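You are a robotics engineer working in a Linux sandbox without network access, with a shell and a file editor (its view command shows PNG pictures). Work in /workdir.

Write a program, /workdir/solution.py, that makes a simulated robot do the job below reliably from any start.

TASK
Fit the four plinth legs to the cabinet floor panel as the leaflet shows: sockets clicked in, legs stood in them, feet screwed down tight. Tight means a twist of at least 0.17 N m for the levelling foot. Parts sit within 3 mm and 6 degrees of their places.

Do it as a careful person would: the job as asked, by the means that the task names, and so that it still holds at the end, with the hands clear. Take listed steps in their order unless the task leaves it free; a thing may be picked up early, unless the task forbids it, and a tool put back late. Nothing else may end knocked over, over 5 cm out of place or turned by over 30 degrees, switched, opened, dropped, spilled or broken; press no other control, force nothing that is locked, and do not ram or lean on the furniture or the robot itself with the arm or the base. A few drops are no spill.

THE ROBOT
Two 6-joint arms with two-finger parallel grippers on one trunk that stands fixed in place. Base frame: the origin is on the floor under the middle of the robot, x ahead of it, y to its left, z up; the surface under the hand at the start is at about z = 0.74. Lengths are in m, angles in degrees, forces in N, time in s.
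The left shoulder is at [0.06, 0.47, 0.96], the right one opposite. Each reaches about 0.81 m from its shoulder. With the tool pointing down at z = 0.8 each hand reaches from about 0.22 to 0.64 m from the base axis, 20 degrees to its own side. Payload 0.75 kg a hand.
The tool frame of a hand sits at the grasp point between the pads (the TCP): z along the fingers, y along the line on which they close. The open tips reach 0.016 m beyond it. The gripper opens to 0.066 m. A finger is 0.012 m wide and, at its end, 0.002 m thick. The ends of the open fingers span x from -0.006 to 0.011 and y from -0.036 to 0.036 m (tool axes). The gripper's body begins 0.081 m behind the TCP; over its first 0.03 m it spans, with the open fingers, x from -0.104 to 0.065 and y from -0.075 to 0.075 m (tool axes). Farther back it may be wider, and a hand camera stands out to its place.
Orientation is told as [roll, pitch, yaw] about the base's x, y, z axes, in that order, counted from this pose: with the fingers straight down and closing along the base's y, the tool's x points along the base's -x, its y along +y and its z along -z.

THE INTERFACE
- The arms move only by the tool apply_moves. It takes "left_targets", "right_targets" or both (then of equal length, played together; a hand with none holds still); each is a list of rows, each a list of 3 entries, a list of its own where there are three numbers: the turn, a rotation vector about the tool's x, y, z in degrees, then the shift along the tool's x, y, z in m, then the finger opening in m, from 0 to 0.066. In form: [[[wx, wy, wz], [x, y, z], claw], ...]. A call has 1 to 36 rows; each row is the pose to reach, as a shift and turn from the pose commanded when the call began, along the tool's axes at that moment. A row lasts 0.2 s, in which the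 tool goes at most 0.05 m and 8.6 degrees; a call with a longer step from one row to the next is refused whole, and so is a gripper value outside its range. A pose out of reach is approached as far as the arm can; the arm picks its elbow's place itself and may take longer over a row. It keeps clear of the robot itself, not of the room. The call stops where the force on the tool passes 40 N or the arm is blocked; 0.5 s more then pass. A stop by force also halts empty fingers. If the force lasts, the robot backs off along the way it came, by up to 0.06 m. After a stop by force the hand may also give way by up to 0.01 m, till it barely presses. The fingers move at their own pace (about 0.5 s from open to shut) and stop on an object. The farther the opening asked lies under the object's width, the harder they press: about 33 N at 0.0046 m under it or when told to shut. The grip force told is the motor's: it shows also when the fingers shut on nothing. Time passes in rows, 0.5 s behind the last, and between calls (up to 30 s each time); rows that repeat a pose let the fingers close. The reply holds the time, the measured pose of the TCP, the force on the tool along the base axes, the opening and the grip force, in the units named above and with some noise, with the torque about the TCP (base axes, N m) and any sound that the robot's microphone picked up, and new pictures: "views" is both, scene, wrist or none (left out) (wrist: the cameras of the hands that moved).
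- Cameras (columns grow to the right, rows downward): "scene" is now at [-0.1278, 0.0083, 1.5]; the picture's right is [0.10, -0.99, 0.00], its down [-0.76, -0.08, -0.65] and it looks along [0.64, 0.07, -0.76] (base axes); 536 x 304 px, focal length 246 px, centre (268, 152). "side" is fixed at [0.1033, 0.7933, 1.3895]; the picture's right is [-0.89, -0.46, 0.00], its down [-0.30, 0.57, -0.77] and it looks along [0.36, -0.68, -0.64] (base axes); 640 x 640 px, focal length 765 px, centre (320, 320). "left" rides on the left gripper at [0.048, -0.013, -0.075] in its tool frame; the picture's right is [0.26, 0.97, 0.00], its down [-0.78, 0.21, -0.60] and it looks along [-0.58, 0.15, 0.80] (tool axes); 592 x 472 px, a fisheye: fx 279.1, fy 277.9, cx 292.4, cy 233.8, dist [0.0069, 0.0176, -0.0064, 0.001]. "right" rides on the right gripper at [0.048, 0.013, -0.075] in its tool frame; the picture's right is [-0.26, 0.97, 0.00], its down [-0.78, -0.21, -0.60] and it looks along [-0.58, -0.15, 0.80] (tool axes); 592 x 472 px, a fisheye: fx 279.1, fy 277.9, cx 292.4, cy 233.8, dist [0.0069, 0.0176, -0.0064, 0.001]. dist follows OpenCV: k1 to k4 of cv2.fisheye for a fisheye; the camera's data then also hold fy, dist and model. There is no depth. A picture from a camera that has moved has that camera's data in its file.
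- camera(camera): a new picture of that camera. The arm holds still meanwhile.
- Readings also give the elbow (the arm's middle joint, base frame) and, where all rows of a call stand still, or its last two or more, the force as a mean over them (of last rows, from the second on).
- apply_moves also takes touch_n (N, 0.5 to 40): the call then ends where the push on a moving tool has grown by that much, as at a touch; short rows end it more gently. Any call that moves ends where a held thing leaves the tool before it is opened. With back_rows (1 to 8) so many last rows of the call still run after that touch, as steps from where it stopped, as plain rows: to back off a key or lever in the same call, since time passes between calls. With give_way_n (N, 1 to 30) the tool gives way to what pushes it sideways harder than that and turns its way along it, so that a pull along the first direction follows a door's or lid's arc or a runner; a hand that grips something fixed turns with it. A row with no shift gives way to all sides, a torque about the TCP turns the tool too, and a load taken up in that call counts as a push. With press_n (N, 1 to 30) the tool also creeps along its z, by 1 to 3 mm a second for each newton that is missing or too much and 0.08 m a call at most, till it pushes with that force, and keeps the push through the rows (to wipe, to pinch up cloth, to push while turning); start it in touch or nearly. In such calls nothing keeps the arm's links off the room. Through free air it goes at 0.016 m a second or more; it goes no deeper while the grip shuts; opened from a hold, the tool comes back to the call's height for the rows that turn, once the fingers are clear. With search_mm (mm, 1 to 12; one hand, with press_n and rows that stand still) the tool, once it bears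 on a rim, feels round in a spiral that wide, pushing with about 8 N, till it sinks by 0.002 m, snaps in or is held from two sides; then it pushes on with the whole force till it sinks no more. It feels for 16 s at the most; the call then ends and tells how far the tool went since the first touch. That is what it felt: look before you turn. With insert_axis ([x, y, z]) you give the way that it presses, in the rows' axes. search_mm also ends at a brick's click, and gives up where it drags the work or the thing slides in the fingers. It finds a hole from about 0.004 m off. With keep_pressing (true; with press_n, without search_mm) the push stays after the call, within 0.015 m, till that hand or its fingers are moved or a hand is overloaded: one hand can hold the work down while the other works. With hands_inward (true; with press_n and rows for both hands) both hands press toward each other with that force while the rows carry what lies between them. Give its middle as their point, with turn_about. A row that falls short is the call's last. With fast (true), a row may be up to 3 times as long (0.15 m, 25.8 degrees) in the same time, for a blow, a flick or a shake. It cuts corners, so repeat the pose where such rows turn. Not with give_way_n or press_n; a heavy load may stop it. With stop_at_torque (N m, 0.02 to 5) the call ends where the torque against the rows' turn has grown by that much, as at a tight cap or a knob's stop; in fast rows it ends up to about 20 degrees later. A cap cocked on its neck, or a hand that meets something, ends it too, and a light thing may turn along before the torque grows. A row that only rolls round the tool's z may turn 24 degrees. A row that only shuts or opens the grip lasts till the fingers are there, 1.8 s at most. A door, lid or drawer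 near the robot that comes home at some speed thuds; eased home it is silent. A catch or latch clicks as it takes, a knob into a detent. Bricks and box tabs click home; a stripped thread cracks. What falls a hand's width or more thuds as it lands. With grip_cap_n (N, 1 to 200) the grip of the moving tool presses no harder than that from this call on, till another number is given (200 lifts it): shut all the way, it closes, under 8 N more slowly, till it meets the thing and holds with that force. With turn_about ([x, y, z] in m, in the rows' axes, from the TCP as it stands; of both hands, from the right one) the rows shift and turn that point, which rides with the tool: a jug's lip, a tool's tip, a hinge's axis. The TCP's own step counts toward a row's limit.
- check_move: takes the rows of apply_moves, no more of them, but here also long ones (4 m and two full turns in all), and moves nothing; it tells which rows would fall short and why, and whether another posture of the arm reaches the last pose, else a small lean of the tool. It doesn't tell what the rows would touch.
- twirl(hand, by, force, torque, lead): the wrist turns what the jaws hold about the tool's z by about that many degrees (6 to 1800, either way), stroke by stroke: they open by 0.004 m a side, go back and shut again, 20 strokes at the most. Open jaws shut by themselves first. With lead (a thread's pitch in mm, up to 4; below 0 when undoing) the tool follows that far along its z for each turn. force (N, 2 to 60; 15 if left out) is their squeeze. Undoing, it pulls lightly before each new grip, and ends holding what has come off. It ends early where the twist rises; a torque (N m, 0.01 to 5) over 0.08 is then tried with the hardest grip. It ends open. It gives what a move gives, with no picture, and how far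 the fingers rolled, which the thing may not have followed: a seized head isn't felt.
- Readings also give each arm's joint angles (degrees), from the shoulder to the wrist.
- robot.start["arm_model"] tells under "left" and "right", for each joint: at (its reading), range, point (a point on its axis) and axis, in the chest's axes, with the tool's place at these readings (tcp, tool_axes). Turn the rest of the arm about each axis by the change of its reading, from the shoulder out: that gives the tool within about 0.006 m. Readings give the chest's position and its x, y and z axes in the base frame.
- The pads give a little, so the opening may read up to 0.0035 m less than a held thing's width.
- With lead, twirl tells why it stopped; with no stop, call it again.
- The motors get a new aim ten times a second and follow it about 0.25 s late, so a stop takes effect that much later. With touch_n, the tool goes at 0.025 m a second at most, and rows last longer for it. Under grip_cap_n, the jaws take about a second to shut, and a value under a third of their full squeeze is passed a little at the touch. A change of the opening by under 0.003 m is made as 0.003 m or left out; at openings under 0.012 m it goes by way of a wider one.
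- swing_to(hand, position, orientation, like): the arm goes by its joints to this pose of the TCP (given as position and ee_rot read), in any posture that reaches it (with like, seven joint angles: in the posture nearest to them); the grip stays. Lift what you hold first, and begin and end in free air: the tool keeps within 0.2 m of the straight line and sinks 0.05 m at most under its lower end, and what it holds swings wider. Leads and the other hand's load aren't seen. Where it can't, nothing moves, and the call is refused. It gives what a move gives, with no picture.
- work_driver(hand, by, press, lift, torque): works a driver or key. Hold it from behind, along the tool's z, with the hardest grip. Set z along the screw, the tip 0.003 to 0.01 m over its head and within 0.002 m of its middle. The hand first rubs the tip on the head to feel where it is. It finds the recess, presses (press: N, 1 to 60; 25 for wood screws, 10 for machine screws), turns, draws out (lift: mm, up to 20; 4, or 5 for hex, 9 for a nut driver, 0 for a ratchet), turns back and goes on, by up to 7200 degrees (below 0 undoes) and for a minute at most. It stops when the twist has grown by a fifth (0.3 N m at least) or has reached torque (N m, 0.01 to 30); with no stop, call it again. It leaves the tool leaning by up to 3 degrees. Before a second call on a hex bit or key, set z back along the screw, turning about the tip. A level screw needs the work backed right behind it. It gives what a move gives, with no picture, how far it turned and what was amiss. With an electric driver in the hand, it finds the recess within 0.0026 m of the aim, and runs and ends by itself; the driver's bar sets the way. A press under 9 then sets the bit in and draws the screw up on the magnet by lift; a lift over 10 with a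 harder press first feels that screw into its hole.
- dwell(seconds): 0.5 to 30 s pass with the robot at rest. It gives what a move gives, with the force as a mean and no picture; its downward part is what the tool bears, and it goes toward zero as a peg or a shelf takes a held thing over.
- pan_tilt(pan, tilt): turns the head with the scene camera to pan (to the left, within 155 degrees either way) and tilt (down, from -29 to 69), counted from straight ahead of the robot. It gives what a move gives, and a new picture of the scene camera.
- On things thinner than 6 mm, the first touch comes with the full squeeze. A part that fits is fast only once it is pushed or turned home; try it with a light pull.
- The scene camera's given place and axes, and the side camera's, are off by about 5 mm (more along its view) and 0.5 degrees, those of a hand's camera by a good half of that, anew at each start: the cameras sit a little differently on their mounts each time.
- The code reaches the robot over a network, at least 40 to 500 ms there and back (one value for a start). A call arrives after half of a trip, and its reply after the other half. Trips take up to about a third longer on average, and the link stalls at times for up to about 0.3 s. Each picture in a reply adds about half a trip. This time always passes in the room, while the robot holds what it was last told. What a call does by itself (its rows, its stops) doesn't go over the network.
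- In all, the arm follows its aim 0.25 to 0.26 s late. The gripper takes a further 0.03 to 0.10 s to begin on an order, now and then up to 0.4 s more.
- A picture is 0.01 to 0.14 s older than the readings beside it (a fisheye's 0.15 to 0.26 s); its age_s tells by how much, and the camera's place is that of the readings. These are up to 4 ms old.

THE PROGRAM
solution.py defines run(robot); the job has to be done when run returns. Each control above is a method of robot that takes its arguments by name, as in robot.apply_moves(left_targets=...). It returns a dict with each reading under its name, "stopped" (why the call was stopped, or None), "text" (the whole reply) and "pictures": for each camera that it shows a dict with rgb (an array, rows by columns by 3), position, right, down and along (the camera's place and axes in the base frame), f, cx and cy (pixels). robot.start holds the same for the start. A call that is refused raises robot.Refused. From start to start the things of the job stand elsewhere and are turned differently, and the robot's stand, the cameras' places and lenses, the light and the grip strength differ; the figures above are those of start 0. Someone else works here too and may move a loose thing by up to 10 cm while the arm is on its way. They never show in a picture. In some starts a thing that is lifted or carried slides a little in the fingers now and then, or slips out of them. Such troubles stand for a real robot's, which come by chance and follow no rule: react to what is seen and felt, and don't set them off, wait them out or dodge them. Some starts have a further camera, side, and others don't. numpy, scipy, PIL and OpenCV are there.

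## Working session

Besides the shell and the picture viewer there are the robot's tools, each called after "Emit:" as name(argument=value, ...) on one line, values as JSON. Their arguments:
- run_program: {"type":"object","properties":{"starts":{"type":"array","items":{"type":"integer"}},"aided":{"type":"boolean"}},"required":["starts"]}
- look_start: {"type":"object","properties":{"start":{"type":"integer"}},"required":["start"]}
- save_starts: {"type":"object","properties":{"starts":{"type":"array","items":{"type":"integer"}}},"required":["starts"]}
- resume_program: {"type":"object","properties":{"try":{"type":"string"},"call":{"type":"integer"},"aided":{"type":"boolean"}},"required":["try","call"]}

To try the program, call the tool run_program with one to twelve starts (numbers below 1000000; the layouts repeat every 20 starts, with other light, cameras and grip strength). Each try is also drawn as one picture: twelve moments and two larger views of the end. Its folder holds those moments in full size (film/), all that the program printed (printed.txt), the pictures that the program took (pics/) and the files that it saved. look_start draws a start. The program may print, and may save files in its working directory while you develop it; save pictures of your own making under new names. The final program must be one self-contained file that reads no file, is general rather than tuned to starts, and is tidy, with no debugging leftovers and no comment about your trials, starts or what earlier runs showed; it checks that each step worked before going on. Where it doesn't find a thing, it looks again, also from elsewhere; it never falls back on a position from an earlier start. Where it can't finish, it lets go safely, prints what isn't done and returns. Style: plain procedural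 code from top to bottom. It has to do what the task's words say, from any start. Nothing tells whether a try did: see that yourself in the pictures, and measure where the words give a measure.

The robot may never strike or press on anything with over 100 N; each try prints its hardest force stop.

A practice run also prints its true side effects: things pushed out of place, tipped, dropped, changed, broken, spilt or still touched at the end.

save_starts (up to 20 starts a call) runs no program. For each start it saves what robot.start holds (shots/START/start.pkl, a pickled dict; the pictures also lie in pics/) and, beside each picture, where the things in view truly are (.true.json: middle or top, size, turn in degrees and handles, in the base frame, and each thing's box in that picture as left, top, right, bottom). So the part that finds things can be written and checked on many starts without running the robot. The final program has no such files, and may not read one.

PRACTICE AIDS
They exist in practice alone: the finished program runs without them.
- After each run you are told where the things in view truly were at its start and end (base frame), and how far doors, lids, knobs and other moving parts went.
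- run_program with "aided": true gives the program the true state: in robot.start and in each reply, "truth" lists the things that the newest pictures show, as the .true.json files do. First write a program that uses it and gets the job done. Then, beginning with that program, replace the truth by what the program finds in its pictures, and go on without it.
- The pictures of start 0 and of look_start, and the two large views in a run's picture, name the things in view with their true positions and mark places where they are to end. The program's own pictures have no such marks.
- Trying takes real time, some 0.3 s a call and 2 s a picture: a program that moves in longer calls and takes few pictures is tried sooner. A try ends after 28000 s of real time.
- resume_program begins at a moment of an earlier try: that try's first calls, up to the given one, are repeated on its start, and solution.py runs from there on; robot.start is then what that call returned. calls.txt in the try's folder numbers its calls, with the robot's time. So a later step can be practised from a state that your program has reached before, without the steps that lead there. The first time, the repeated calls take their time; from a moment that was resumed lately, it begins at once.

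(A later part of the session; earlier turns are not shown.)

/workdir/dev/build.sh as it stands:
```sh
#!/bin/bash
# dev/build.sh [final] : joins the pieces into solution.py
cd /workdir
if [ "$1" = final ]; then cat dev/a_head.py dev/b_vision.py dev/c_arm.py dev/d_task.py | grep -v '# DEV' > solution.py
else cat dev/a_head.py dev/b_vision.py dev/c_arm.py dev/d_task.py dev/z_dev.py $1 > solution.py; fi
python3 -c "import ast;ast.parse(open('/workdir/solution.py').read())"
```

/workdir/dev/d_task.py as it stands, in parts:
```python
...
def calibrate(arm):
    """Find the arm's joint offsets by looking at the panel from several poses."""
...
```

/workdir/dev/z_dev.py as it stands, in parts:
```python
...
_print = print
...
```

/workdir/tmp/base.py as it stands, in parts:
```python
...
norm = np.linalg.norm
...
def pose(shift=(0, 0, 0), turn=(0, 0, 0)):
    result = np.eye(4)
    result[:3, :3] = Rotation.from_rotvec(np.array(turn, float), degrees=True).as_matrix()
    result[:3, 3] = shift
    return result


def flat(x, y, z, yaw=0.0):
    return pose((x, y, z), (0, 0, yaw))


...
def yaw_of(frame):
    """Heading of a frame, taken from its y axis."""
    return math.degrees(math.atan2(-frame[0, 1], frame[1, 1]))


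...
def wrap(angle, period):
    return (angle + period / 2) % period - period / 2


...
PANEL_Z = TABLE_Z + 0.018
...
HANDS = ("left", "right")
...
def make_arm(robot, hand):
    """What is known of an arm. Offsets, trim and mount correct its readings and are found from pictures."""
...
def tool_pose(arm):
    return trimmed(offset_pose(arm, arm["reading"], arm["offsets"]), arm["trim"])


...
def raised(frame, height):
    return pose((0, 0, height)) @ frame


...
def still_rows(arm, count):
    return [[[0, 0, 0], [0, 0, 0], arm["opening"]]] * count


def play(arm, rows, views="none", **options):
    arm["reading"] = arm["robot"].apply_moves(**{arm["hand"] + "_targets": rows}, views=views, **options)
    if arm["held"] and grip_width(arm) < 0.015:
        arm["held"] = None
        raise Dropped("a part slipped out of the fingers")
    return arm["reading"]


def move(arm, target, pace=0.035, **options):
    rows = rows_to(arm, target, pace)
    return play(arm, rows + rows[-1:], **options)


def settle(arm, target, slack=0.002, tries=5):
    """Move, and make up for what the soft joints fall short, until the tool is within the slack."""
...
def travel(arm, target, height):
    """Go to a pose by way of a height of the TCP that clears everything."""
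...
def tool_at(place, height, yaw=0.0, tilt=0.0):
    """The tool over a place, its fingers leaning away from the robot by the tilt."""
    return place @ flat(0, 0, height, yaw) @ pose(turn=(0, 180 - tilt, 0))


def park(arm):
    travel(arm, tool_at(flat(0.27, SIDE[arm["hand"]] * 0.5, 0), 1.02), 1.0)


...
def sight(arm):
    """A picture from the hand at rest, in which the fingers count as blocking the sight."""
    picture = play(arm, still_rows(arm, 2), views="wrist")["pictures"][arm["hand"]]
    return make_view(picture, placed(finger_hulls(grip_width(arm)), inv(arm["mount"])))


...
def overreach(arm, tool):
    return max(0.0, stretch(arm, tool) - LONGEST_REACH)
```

Emit:
run_program(starts=[13,2,4,7,11,17,1,6,8,14,9,12], aided=true)

```text
start 13: the program ran to its end; ended at 727 s after 162 calls; force stops 0; side effects: none; picture: runs/034_start13/film.png
truly, at the start (base frame, m): cabinet floor panel middle [0.542, 0.037, 0.749], turned -93.0 degrees; plinth leg middle [0.562, 0.406, 0.796], turned -105.0 degrees; plinth leg middle [0.589, -0.25, 0.796], turned -78.0 degrees; plinth leg middle [0.541, 0.327, 0.796], turned -105.0 degrees; plinth leg middle [0.606, -0.33, 0.796], turned -78.0 degrees; leg socket middle [0.398, 0.45, 0.776], turned -105.0 degrees; levelling foot middle [0.48, 0.428, 0.764], turned -105.0 degrees; leg socket middle [0.423, -0.286, 0.776], turned -78.0 degrees; levelling foot middle [0.506, -0.268, 0.764], turned -78.0 degrees; leg socket middle [0.377, 0.371, 0.776], turned -105.0 degrees; levelling foot middle [0.459, 0.349, 0.764], turned -105.0 degrees; leg socket middle [0.44, -0.366, 0.776], turned -78.0 degrees; levelling foot middle [0.523, -0.348, 0.764], turned -78.0 degrees; parts rack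 middle [0.47, 0.389, 0.754], turned -105.0 degrees; parts rack middle [0.514, -0.308, 0.754], turned -78.0 degrees
truly, at the end (base frame, m): cabinet floor panel middle [0.536, -0.051, 0.749], turned -89.0 degrees; plinth leg middle [0.562, 0.406, 0.796], turned -105.0 degrees; plinth leg middle [0.592, -0.315, 0.796], turned -89.0 degrees; plinth leg middle [0.541, 0.327, 0.796], turned -105.0 degrees; plinth leg middle [0.592, -0.396, 0.796], turned -91.0 degrees; leg socket middle [0.398, 0.45, 0.776], turned -105.0 degrees; levelling foot middle [0.48, 0.428, 0.764], turned -105.0 degrees; leg socket middle [0.421, -0.313, 0.776], turned -88.0 degrees; levelling foot middle [0.508, -0.316, 0.764], turned -86.0 degrees; leg socket middle [0.377, 0.371, 0.776], turned -105.0 degrees; levelling foot middle [0.459, 0.349, 0.764], turned -105.0 degrees; leg socket middle [0.429, -0.398, 0.776], turned -82.0 degrees; levelling foot middle [0.507, -0.398, 0.764], turned -87.0 degrees; parts rack middle [0.47, 0.389, 0.754], turned -105.0 degrees; parts rack middle [0.507, -0.355, 0.754], turned -89.0 degrees
yaw -3 passes 74 ['n56 yaw-3 (8,142) i1 ']

start 2: the program ran to its end; ended at 926 s after 198 calls; force stops 0; side effects: none; picture: runs/034_start2/film.png
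truly, at the start (base frame, m): cabinet floor panel middle [0.506, 0.053, 0.749], turned -92.0 degrees; plinth leg middle [0.631, 0.46, 0.796], turned -82.0 degrees; plinth leg middle [0.564, -0.33, 0.796], turned -115.0 degrees; plinth leg middle [0.643, 0.379, 0.796], turned -82.0 degrees; plinth leg middle [0.53, -0.404, 0.796], turned -115.0 degrees; leg socket middle [0.463, 0.436, 0.776], turned -82.0 degrees; levelling foot middle [0.547, 0.448, 0.764], turned -82.0 degrees; leg socket middle [0.41, -0.259, 0.776], turned -115.0 degrees; levelling foot middle [0.487, -0.294, 0.764], turned -115.0 degrees; leg socket middle [0.475, 0.354, 0.776], turned -82.0 degrees; levelling foot middle [0.559, 0.367, 0.764], turned -82.0 degrees; leg socket middle [0.375, -0.333, 0.776], turned -115.0 degrees; levelling foot middle [0.453, -0.369, 0.764], turned -115.0 degrees; parts rack middle [0.553, 0.407, 0.754], turned -82.0 degrees
truly, at the end (base frame, m): cabinet floor panel middle [0.489, -0.121, 0.749], turned -95.0 degrees; plinth leg middle [0.631, 0.46, 0.796], turned -82.0 degrees; plinth leg middle [0.558, -0.414, 0.796], turned -93.0 degrees; plinth leg middle [0.643, 0.379, 0.796], turned -82.0 degrees; plinth leg middle [0.551, -0.496, 0.796], turned -95.0 degrees; leg socket middle [0.463, 0.436, 0.776], turned -82.0 degrees; levelling foot middle [0.547, 0.448, 0.764], turned -82.0 degrees; leg socket middle [0.379, -0.4, 0.776], turned -114.0 degrees; levelling foot middle [0.472, -0.407, 0.764], turned -100.0 degrees; leg socket middle [0.475, 0.354, 0.776], turned -82.0 degrees; levelling foot middle [0.559, 0.367, 0.764], turned -82.0 degrees; leg socket middle [0.389, -0.482, 0.776], turned -83.0 degrees; levelling foot middle [0.467, -0.489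, 0.764], turned -99.0 degrees; parts rack middle [0.47, -0.446, 0.754], turned -95.0 degrees; parts rack middle [0.553, 0.407, 0.754], turned -82.0 degrees
yaw -2 passes 89 ['n73 yaw-2 (8,142) i0 ', 'n89 yaw-1 (2,130) i3 ']

start 4: the program ran to its end; ended at 1905 s after 425 calls; force stops 0; side effects: none; picture: runs/034_start4/film.png
truly, at the start (base frame, m): cabinet floor panel middle [0.481, 0.043, 0.749], turned -95.0 degrees; plinth leg middle [0.65, 0.417, 0.796], turned -90.0 degrees; plinth leg middle [0.564, -0.28, 0.796], turned -92.0 degrees; plinth leg middle [0.649, 0.335, 0.796], turned -90.0 degrees; plinth leg middle [0.562, -0.362, 0.796], turned -92.0 degrees; leg socket middle [0.48, 0.418, 0.776], turned -90.0 degrees; levelling foot middle [0.565, 0.417, 0.764], turned -90.0 degrees; leg socket middle [0.394, -0.275, 0.776], turned -92.0 degrees; levelling foot middle [0.479, -0.277, 0.764], turned -92.0 degrees; leg socket middle [0.479, 0.336, 0.776], turned -90.0 degrees; levelling foot middle [0.564, 0.335, 0.764], turned -90.0 degrees; leg socket middle [0.392, -0.357, 0.776], turned -92.0 degrees; levelling foot middle [0.477, -0.359, 0.764], turned -92.0 degrees; parts rack middle [0.564, 0.376, 0.754], turned -90.0 degrees; parts rack middle [0.478, -0.318, 0.754], turned -92.0 degrees
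truly, at the end (base frame, m): cabinet floor panel middle [0.481, 0.043, 0.749], turned -95.0 degrees; plinth leg middle [0.65, 0.417, 0.796], turned -90.0 degrees; plinth leg middle [0.564, -0.28, 0.796], turned -92.0 degrees; plinth leg middle [0.649, 0.335, 0.796], turned -90.0 degrees; plinth leg middle [0.562, -0.362, 0.796], turned -92.0 degrees; leg socket middle [0.48, 0.418, 0.776], turned -90.0 degrees; levelling foot middle [0.565, 0.417, 0.764], turned -90.0 degrees; leg socket middle [0.394, -0.275, 0.776], turned -92.0 degrees; levelling foot middle [0.479, -0.277, 0.764], turned -92.0 degrees; leg socket middle [0.479, 0.336, 0.776], turned -90.0 degrees; levelling foot middle [0.564, 0.335, 0.764], turned -90.0 degrees; leg socket middle [0.392, -0.357, 0.776], turned -92.0 degrees; levelling foot middle [0.477, -0.359, 0.764], turned -92.0 degrees; parts rack middle [0.478, -0.318, 0.754], turned -92.0 degrees; parts rack middle [0.564, 0.376, 0.754], turned -90.0 degrees
yaw -5 passes 198 []

start 7: the program ran to its end; ended at 668 s after 150 calls; force stops 1, the hardest at 40 N; side effects: none; picture: runs/034_start7/film.png
truly, at the start (base frame, m): cabinet floor panel middle [0.53, 0.029, 0.749], turned -92.0 degrees; plinth leg middle [0.67, 0.441, 0.796], turned -104.0 degrees; plinth leg middle [0.568, -0.282, 0.796], turned -92.0 degrees; plinth leg middle [0.65, 0.361, 0.796], turned -104.0 degrees; plinth leg middle [0.565, -0.364, 0.796], turned -92.0 degrees; leg socket middle [0.504, 0.481, 0.776], turned -104.0 degrees; levelling foot middle [0.587, 0.461, 0.764], turned -104.0 degrees; leg socket middle [0.398, -0.276, 0.776], turned -92.0 degrees; levelling foot middle [0.483, -0.279, 0.764], turned -92.0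 degrees; leg socket middle [0.485, 0.401, 0.776], turned -104.0 degrees; levelling foot middle [0.567, 0.381, 0.764], turned -104.0 degrees; leg socket middle [0.395, -0.358, 0.776], turned -92.0 degrees; levelling foot middle [0.48, -0.361, 0.764], turned -92.0 degrees; parts rack middle [0.577, 0.421, 0.754], turned -104.0 degrees
truly, at the end (base frame, m): cabinet floor panel middle [0.576, 0.014, 0.749], turned -88.0 degrees; plinth leg middle [0.67, 0.441, 0.796], turned -104.0 degrees; plinth leg middle [0.568, -0.282, 0.796], turned -92.0 degrees; plinth leg middle [0.65, 0.361, 0.796], turned -104.0 degrees; plinth leg middle [0.565, -0.364, 0.796], turned -92.0 degrees; leg socket middle [0.504, 0.481, 0.776], turned -104.0 degrees; levelling foot middle [0.587, 0.461, 0.764], turned -104.0 degrees; leg socket middle [0.398, -0.276, 0.776], turned -92.0 degrees; levelling foot middle [0.483, -0.279, 0.764], turned -92.0 degrees; leg socket middle [0.485, 0.401, 0.776], turned -104.0 degrees; levelling foot middle [0.567, 0.381, 0.764], turned -104.0 degrees; leg socket middle [0.395, -0.358, 0.776], turned -92.0 degrees; levelling foot middle [0.48, -0.361, 0.764], turned -92.0 degrees; parts rack middle [0.482, -0.32, 0.754], turned -92.0 degrees; parts rack middle [0.577, 0.421, 0.754], turned -104.0 degrees
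yaw -2 passes 67 ['n49 yaw-2 (-81,148) i0 ']

start 11: the program ran to its end; ended at 1320 s after 298 calls; force stops 0; side effects: none; picture: runs/034_start11/film.png
truly, at the start (base frame, m): cabinet floor panel middle [0.526, 0.059, 0.749], turned -95.0 degrees; plinth leg middle [0.543, 0.439, 0.796], turned -86.0 degrees; plinth leg middle [0.608, -0.267, 0.796], turned -90.0 degrees; plinth leg middle [0.549, 0.357, 0.796], turned -86.0 degrees; plinth leg middle [0.609, -0.349, 0.796], turned -90.0 degrees; leg socket middle [0.374, 0.428, 0.776], turned -86.0 degrees; levelling foot middle [0.459, 0.434, 0.764], turned -86.0 degrees; leg socket middle [0.438, -0.268, 0.776], turned -90.0 degrees; levelling foot middle [0.523, -0.268, 0.764], turned -90.0 degrees; leg socket middle [0.379, 0.346, 0.776], turned -86.0 degrees; levelling foot middle [0.464, 0.352, 0.764], turned -86.0 degrees; leg socket middle [0.439, -0.35, 0.776], turned -90.0 degrees; levelling foot middle [0.524, -0.35, 0.764], turned -90.0 degrees; parts rack middle [0.461, 0.393, 0.754], turned -86.0 degrees; parts rack middle [0.524, -0.309, 0.754], turned -90.0 degrees
truly, at the end (base frame, m): cabinet floor panel middle [0.526, 0.059, 0.749], turned -95.0 degrees; plinth leg middle [0.543, 0.439, 0.796], turned -86.0 degrees; plinth leg middle [0.608, -0.267, 0.796], turned -90.0 degrees; plinth leg middle [0.549, 0.357, 0.796], turned -86.0 degrees; plinth leg middle [0.609, -0.349, 0.796], turned -90.0 degrees; leg socket middle [0.374, 0.428, 0.776], turned -86.0 degrees; levelling foot middle [0.459, 0.434, 0.764], turned -86.0 degrees; leg socket middle [0.438, -0.268, 0.776], turned -90.0 degrees; levelling foot middle [0.523, -0.268, 0.764], turned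 -90.0 degrees; leg socket middle [0.379, 0.346, 0.776], turned -86.0 degrees; levelling foot middle [0.464, 0.352, 0.764], turned -86.0 degrees; leg socket middle [0.439, -0.35, 0.776], turned -90.0 degrees; levelling foot middle [0.524, -0.35, 0.764], turned -90.0 degrees; parts rack middle [0.461, 0.393, 0.754], turned -86.0 degrees; parts rack middle [0.524, -0.309, 0.754], turned -90.0 degrees
yaw -5 passes 138 []

start 17: the program ran to its end; ended at 1761 s after 391 calls; force stops 1, the hardest at 121 N; side effects: none; picture: runs/034_start17/film.png
truly, at the start (base frame, m): cabinet floor panel middle [0.532, 0.059, 0.749], turned -93.0 degrees; plinth leg middle [0.589, 0.442, 0.796], turned -86.0 degrees; plinth leg middle [0.589, -0.239, 0.796], turned -83.0 degrees; plinth leg middle [0.594, 0.36, 0.796], turned -86.0 degrees; plinth leg middle [0.598, -0.321, 0.796], turned -83.0 degrees; leg socket middle [0.42, 0.431, 0.776], turned -86.0 degrees; levelling foot middle [0.504, 0.436, 0.764], turned -86.0 degrees; leg socket middle [0.42, -0.259, 0.776], turned -83.0 degrees; levelling foot middle [0.504, -0.249, 0.764], turned -83.0 degrees; leg socket middle [0.425, 0.349, 0.776], turned -86.0 degrees; levelling foot middle [0.51, 0.354, 0.764], turned -86.0 degrees; leg socket middle [0.429, -0.34, 0.776], turned -83.0 degrees; levelling foot middle [0.514, -0.33, 0.764], turned -83.0 degrees; parts rack middle [0.507, 0.395, 0.754], turned -86.0 degrees
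truly, at the end (base frame, m): cabinet floor panel middle [0.463, 0.065, 0.749], turned -82.0 degrees; plinth leg middle [0.589, 0.442, 0.796], turned -86.0 degrees; plinth leg middle [0.589, -0.239, 0.796], turned -83.0 degrees; plinth leg middle [0.594, 0.36, 0.796], turned -86.0 degrees; plinth leg middle [0.598, -0.321, 0.796], turned -83.0 degrees; leg socket middle [0.42, 0.431, 0.776], turned -86.0 degrees; levelling foot middle [0.504, 0.436, 0.764], turned -86.0 degrees; leg socket middle [0.42, -0.259, 0.776], turned -83.0 degrees; levelling foot middle [0.504, -0.249, 0.764], turned -83.0 degrees; leg socket middle [0.425, 0.349, 0.776], turned -86.0 degrees; levelling foot middle [0.51, 0.354, 0.764], turned -86.0 degrees; leg socket middle [0.429, -0.34, 0.776], turned -83.0 degrees; levelling foot middle [0.514, -0.33, 0.764], turned -83.0 degrees; parts rack middle [0.507, 0.395, 0.754], turned -86.0 degrees; parts rack middle [0.509, -0.29, 0.754], turned -83.0 degrees
yaw -3 passes 182 ['n50 yaw-3 (8,142) i1 row 3 ']

start 1: the program ran to its end; ended at 1633 s after 347 calls; force stops 0; side effects: none; picture: runs/034_start1/film.png
truly, at the start (base frame, m): cabinet floor panel middle [0.505, 0.046, 0.749], turned -81.0 degrees; plinth leg middle [0.596, 0.421, 0.796], turned -113.0 degrees; plinth leg middle [0.667, -0.264, 0.796], turned -78.0 degrees; plinth leg middle [0.564, 0.346, 0.796], turned -113.0 degrees; plinth leg middle [0.684, -0.344, 0.796], turned -78.0 degrees; leg socket middle [0.44, 0.488, 0.776], turned -113.0 degrees; levelling foot middle [0.518, 0.454, 0.764], turned -113.0 degrees; leg socket middle [0.501, -0.3, 0.776], turned -78.0 degrees; levelling foot middle [0.584, -0.282, 0.764], turned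 -78.0 degrees; leg socket middle [0.408, 0.413, 0.776], turned -113.0 degrees; levelling foot middle [0.486, 0.379, 0.764], turned -113.0 degrees; leg socket middle [0.518, -0.38, 0.776], turned -78.0 degrees; levelling foot middle [0.601, -0.362, 0.764], turned -78.0 degrees; parts rack middle [0.502, 0.417, 0.754], turned -113.0 degrees
truly, at the end (base frame, m): cabinet floor panel middle [0.505, 0.046, 0.749], turned -81.0 degrees; plinth leg middle [0.596, 0.421, 0.796], turned -113.0 degrees; plinth leg middle [0.667, -0.264, 0.796], turned -78.0 degrees; plinth leg middle [0.564, 0.346, 0.796], turned -113.0 degrees; plinth leg middle [0.684, -0.344, 0.796], turned -78.0 degrees; leg socket middle [0.44, 0.488, 0.776], turned -113.0 degrees; levelling foot middle [0.518, 0.454, 0.764], turned -113.0 degrees; leg socket middle [0.501, -0.3, 0.776], turned -78.0 degrees; levelling foot middle [0.584, -0.282, 0.764], turned -78.0 degrees; leg socket middle [0.408, 0.413, 0.776], turned -113.0 degrees; levelling foot middle [0.486, 0.379, 0.764], turned -113.0 degrees; leg socket middle [0.518, -0.38, 0.776], turned -78.0 degrees; levelling foot middle [0.601, -0.362, 0.764], turned -78.0 degrees; parts rack middle [0.502, 0.417, 0.754], turned -113.0 degrees
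yaw 9 passes 162 []

start 6: the program ran to its end; ended at 2091 s after 461 calls; force stops 0; side effects: none; picture: runs/034_start6/film.png
truly, at the start (base frame, m): cabinet floor panel middle [0.468, 0.055, 0.749], turned -101.0 degrees; plinth leg middle [0.656, 0.478, 0.796], turned -83.0 degrees; plinth leg middle [0.499, -0.283, 0.796], turned -88.0 degrees; plinth leg middle [0.666, 0.396, 0.796], turned -83.0 degrees; plinth leg middle [0.501, -0.365, 0.796], turned -88.0 degrees; leg socket middle [0.487, 0.457, 0.776], turned -83.0 degrees; levelling foot middle [0.572, 0.468, 0.764], turned -83.0 degrees; leg socket middle [0.329, -0.289, 0.776], turned -88.0 degrees; levelling foot middle [0.414, -0.286, 0.764], turned -88.0 degrees; leg socket middle [0.497, 0.376, 0.776], turned -83.0 degrees; levelling foot middle [0.582, 0.386, 0.764], turned -83.0 degrees; leg socket middle [0.331, -0.371, 0.776], turned -88.0 degrees; levelling foot middle [0.416, -0.368, 0.764], turned -88.0 degrees; parts rack middle [0.577, 0.427, 0.754], turned -83.0 degrees; parts rack middle [0.415, -0.327, 0.754], turned -88.0 degrees
truly, at the end (base frame, m): cabinet floor panel middle [0.468, 0.054, 0.749], turned -101.0 degrees; plinth leg middle [0.656, 0.478, 0.796], turned -83.0 degrees; plinth leg middle [0.499, -0.283, 0.796], turned -88.0 degrees; plinth leg middle [0.666, 0.396, 0.796], turned -83.0 degrees; plinth leg middle [0.501, -0.365, 0.796], turned -88.0 degrees; leg socket middle [0.487, 0.457, 0.776], turned -83.0 degrees; levelling foot middle [0.572, 0.468, 0.764], turned -83.0 degrees; leg socket middle [0.329, -0.289, 0.776], turned -88.0 degrees; levelling foot middle [0.414, -0.286, 0.764], turned -88.0 degrees; leg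 socket middle [0.497, 0.376, 0.776], turned -83.0 degrees; levelling foot middle [0.582, 0.386, 0.764], turned -83.0 degrees; leg socket middle [0.331, -0.371, 0.776], turned -88.0 degrees; levelling foot middle [0.416, -0.368, 0.764], turned -88.0 degrees; parts rack middle [0.415, -0.327, 0.754], turned -88.0 degrees; parts rack middle [0.577, 0.427, 0.754], turned -83.0 degrees
yaw -11 passes 216 []

start 8: the program ran to its end; ended at 1911 s after 419 calls; force stops 0; side effects: none; picture: runs/034_start8/film.png
truly, at the start (base frame, m): cabinet floor panel middle [0.48, 0.042, 0.749], turned -98.0 degrees; plinth leg middle [0.557, 0.419, 0.796], turned -109.0 degrees; plinth leg middle [0.64, -0.289, 0.796], turned -91.0 degrees; plinth leg middle [0.53, 0.342, 0.796], turned -109.0 degrees; plinth leg middle [0.638, -0.371, 0.796], turned -91.0 degrees; leg socket middle [0.397, 0.475, 0.776], turned -109.0 degrees; levelling foot middle [0.477, 0.447, 0.764], turned -109.0 degrees; leg socket middle [0.47, -0.285, 0.776], turned -91.0 degrees; levelling foot middle [0.555, -0.287, 0.764], turned -91.0 degrees; leg socket middle [0.37, 0.398, 0.776], turned -109.0 degrees; levelling foot middle [0.45, 0.37, 0.764], turned -109.0 degrees; leg socket middle [0.468, -0.367, 0.776], turned -91.0 degrees; levelling foot middle [0.553, -0.369, 0.764], turned -91.0 degrees; parts rack middle [0.463, 0.408, 0.754], turned -109.0 degrees; parts rack middle [0.554, -0.328, 0.754], turned -91.0 degrees
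truly, at the end (base frame, m): cabinet floor panel middle [0.48, 0.042, 0.749], turned -98.0 degrees; plinth leg middle [0.557, 0.419, 0.796], turned -109.0 degrees; plinth leg middle [0.64, -0.289, 0.796], turned -91.0 degrees; plinth leg middle [0.53, 0.342, 0.796], turned -109.0 degrees; plinth leg middle [0.638, -0.371, 0.796], turned -91.0 degrees; leg socket middle [0.397, 0.475, 0.776], turned -109.0 degrees; levelling foot middle [0.477, 0.447, 0.764], turned -109.0 degrees; leg socket middle [0.47, -0.285, 0.776], turned -91.0 degrees; levelling foot middle [0.555, -0.287, 0.764], turned -91.0 degrees; leg socket middle [0.37, 0.398, 0.776], turned -109.0 degrees; levelling foot middle [0.45, 0.37, 0.764], turned -109.0 degrees; leg socket middle [0.468, -0.367, 0.776], turned -91.0 degrees; levelling foot middle [0.553, -0.369, 0.764], turned -91.0 degrees; parts rack middle [0.463, 0.408, 0.754], turned -109.0 degrees; parts rack middle [0.554, -0.328, 0.754], turned -91.0 degrees
yaw -8 passes 192 []

start 14: the program ran to its end; ended at 1478 s after 320 calls; force stops 0; side effects: none; picture: runs/034_start14/film.png
truly, at the start (base frame, m): cabinet floor panel middle [0.507, 0.057, 0.749], turned -82.0 degrees; plinth leg middle [0.556, 0.46, 0.796], turned -91.0 degrees; plinth leg middle [0.563, -0.256, 0.796], turned -95.0 degrees; plinth leg middle [0.555, 0.378, 0.796], turned -91.0 degrees; plinth leg middle [0.555, -0.337, 0.796], turned -95.0 degrees; leg socket middle [0.386, 0.462, 0.776], turned -91.0 degrees; levelling foot middle [0.471, 0.461, 0.764], turned -91.0 degrees; leg socket middle [0.394, -0.24, 0.776], turned -95.0 degrees; levelling foot middle [0.479, -0.248, 0.764], turned -95.0 degrees; leg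 socket middle [0.385, 0.38, 0.776], turned -91.0 degrees; levelling foot middle [0.47, 0.379, 0.764], turned -91.0 degrees; leg socket middle [0.386, -0.321, 0.776], turned -95.0 degrees; levelling foot middle [0.471, -0.329, 0.764], turned -95.0 degrees; parts rack middle [0.471, 0.42, 0.754], turned -91.0 degrees; parts rack middle [0.475, -0.289, 0.754], turned -95.0 degrees
truly, at the end (base frame, m): cabinet floor panel middle [0.507, 0.058, 0.749], turned -82.0 degrees; plinth leg middle [0.556, 0.46, 0.796], turned -91.0 degrees; plinth leg middle [0.563, -0.256, 0.796], turned -95.0 degrees; plinth leg middle [0.555, 0.378, 0.796], turned -91.0 degrees; plinth leg middle [0.555, -0.337, 0.796], turned -95.0 degrees; leg socket middle [0.386, 0.462, 0.776], turned -91.0 degrees; levelling foot middle [0.471, 0.461, 0.764], turned -91.0 degrees; leg socket middle [0.394, -0.24, 0.776], turned -95.0 degrees; levelling foot middle [0.479, -0.248, 0.764], turned -95.0 degrees; leg socket middle [0.385, 0.38, 0.776], turned -91.0 degrees; levelling foot middle [0.47, 0.379, 0.764], turned -91.0 degrees; leg socket middle [0.386, -0.321, 0.776], turned -95.0 degrees; levelling foot middle [0.471, -0.329, 0.764], turned -95.0 degrees; parts rack middle [0.471, 0.42, 0.754], turned -91.0 degrees; parts rack middle [0.475, -0.289, 0.754], turned -95.0 degrees
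yaw 8 passes 150 []

start 9: the program ran to its end; ended at 2190 s after 459 calls; force stops 0; side effects: none; picture: runs/034_start9/film.png
truly, at the start (base frame, m): cabinet floor panel middle [0.472, 0.041, 0.749], turned -89.0 degrees; plinth leg middle [0.609, 0.445, 0.796], turned -85.0 degrees; plinth leg middle [0.5, -0.29, 0.796], turned -94.0 degrees; plinth leg middle [0.617, 0.363, 0.796], turned -85.0 degrees; plinth leg middle [0.494, -0.372, 0.796], turned -94.0 degrees; leg socket middle [0.44, 0.43, 0.776], turned -85.0 degrees; levelling foot middle [0.525, 0.437, 0.764], turned -85.0 degrees; leg socket middle [0.33, -0.278, 0.776], turned -94.0 degrees; levelling foot middle [0.415, -0.284, 0.764], turned -94.0 degrees; leg socket middle [0.447, 0.348, 0.776], turned -85.0 degrees; levelling foot middle [0.532, 0.356, 0.764], turned -85.0 degrees; leg socket middle [0.325, -0.36, 0.776], turned -94.0 degrees; levelling foot middle [0.409, -0.366, 0.764], turned -94.0 degrees; parts rack middle [0.528, 0.397, 0.754], turned -85.0 degrees; parts rack middle [0.412, -0.325, 0.754], turned -94.0 degrees
truly, at the end (base frame, m): cabinet floor panel middle [0.472, 0.041, 0.749], turned -89.0 degrees; plinth leg middle [0.609, 0.445, 0.796], turned -85.0 degrees; plinth leg middle [0.5, -0.29, 0.796], turned -94.0 degrees; plinth leg middle [0.617, 0.363, 0.796], turned -85.0 degrees; plinth leg middle [0.494, -0.372, 0.796], turned -94.0 degrees; leg socket middle [0.44, 0.43, 0.776], turned -85.0 degrees; levelling foot middle [0.525, 0.437, 0.764], turned -85.0 degrees; leg socket middle [0.33, -0.278, 0.776], turned -94.0 degrees; levelling foot middle [0.415, -0.284, 0.764], turned -94.0 degrees; leg socket middle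 [0.447, 0.348, 0.776], turned -85.0 degrees; levelling foot middle [0.532, 0.356, 0.764], turned -85.0 degrees; leg socket middle [0.325, -0.36, 0.776], turned -94.0 degrees; levelling foot middle [0.409, -0.366, 0.764], turned -94.0 degrees; parts rack middle [0.412, -0.325, 0.754], turned -94.0 degrees; parts rack middle [0.528, 0.397, 0.754], turned -85.0 degrees
yaw 1 passes 216 []

start 12: the program ran to its end; ended at 1890 s after 424 calls; force stops 0; side effects: none; picture: runs/034_start12/film.png
truly, at the start (base frame, m): cabinet floor panel middle [0.471, 0.016, 0.749], turned -85.0 degrees; plinth leg middle [0.577, 0.413, 0.796], turned -80.0 degrees; plinth leg middle [0.551, -0.274, 0.796], turned -65.0 degrees; plinth leg middle [0.591, 0.333, 0.796], turned -80.0 degrees; plinth leg middle [0.586, -0.348, 0.796], turned -65.0 degrees; leg socket middle [0.409, 0.383, 0.776], turned -80.0 degrees; levelling foot middle [0.493, 0.398, 0.764], turned -80.0 degrees; leg socket middle [0.397, -0.345, 0.776], turned -65.0 degrees; levelling foot middle [0.474, -0.309, 0.764], turned -65.0 degrees; leg socket middle [0.424, 0.302, 0.776], turned -80.0 degrees; levelling foot middle [0.508, 0.318, 0.764], turned -80.0 degrees; leg socket middle [0.431, -0.419, 0.776], turned -65.0 degrees; levelling foot middle [0.508, -0.384, 0.764], turned -65.0 degrees; parts rack middle [0.5, 0.358, 0.754], turned -80.0 degrees; parts rack middle [0.491, -0.346, 0.754], turned -65.0 degrees
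truly, at the end (base frame, m): cabinet floor panel middle [0.471, 0.016, 0.749], turned -85.0 degrees; plinth leg middle [0.577, 0.413, 0.796], turned -80.0 degrees; plinth leg middle [0.551, -0.274, 0.796], turned -65.0 degrees; plinth leg middle [0.591, 0.333, 0.796], turned -80.0 degrees; plinth leg middle [0.586, -0.348, 0.796], turned -65.0 degrees; leg socket middle [0.409, 0.383, 0.776], turned -80.0 degrees; levelling foot middle [0.493, 0.398, 0.764], turned -80.0 degrees; leg socket middle [0.397, -0.345, 0.776], turned -65.0 degrees; levelling foot middle [0.474, -0.309, 0.764], turned -65.0 degrees; leg socket middle [0.424, 0.302, 0.776], turned -80.0 degrees; levelling foot middle [0.508, 0.318, 0.764], turned -80.0 degrees; leg socket middle [0.431, -0.419, 0.776], turned -65.0 degrees; levelling foot middle [0.508, -0.384, 0.764], turned -65.0 degrees; parts rack middle [0.5, 0.358, 0.754], turned -80.0 degrees; parts rack middle [0.491, -0.346, 0.754], turned -65.0 degrees
yaw 5 passes 198 []
```

```bash
cd /workdir; cat > tmp/probe3.py <<'E'

def panel_of(r):
    t=[x for x in r["truth"] if "panel" in x["name"]][0]
    return flat(*t["centre"][:2],PANEL_Z,wrap(t["yaw"]+90,180)), t["tilt"]

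def run(robot):
    arms=[dict(make_arm(robot,h),fitted=[]) for h in HANDS]
    for a in arms: park(a)
    arm=arms[0]; calibrate(arm); sight(arm); robot.pan_tilt(pan=0,tilt=55)
    out=[]; arm["opening"]=0.0; play(arm,still_rows(arm,4))
    for name,(sx,sy),way,total in (("Y",(0.0,0.14),(1,0),120),("X",(-0.1,0.0),(0,1),80)):
        n=0; evs=0
        while n<total and evs<4:
            panel,tilt=panel_of(arm["reading"])
            if tilt>1 or abs(panel[1,3])>0.2 or panel[0,3]<0.38: out.append("off"); break
            spot=tool_at(panel@flat(sx-0.014*way[0],sy-0.014*way[1],0),0.025)@pose((-0.004,0,0))
            if overreach(arm,spot)>0.01: out.append("far"); break
            travel(arm,spot,0.80); settle(arm,spot,0.001)
            play(arm,still_rows(arm,14),press_n=3)
            play(arm,still_rows(arm,6),press_n=3)
            m=0
            for i in range(20):
                d=0.03 if i%2==0 else -0.03
                rows=[[[0,0,0],[-d*k/36*way[0],d*k/36*way[1],0],0.0] for k in range(1,37)]
                r=play(arm,rows,press_n=3)
                n+=1; m+=1
                now,_=panel_of(r)
                if r["stopped"] or r.get("heard") or norm(now[:2,3]-panel[:2,3])>0.005 or abs(yaw_of(now)-yaw_of(panel))>1.5:
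                    evs+=1
                    out.append(f"{name}{yaw_of(panel):.0f}:EV@{m}({norm(now[:2,3]-panel[:2,3])*1e3:.0f})"); break
            else: out.append(f"{name}{yaw_of(panel):.0f}:-")
            move(arm,raised(tool_pose(arm),0.03))
    park(arm)
    _print(" ".join(out))
E
dev/build.sh tmp/probe3.py; python3 -c "import solution"
```

```text
(no output)
```

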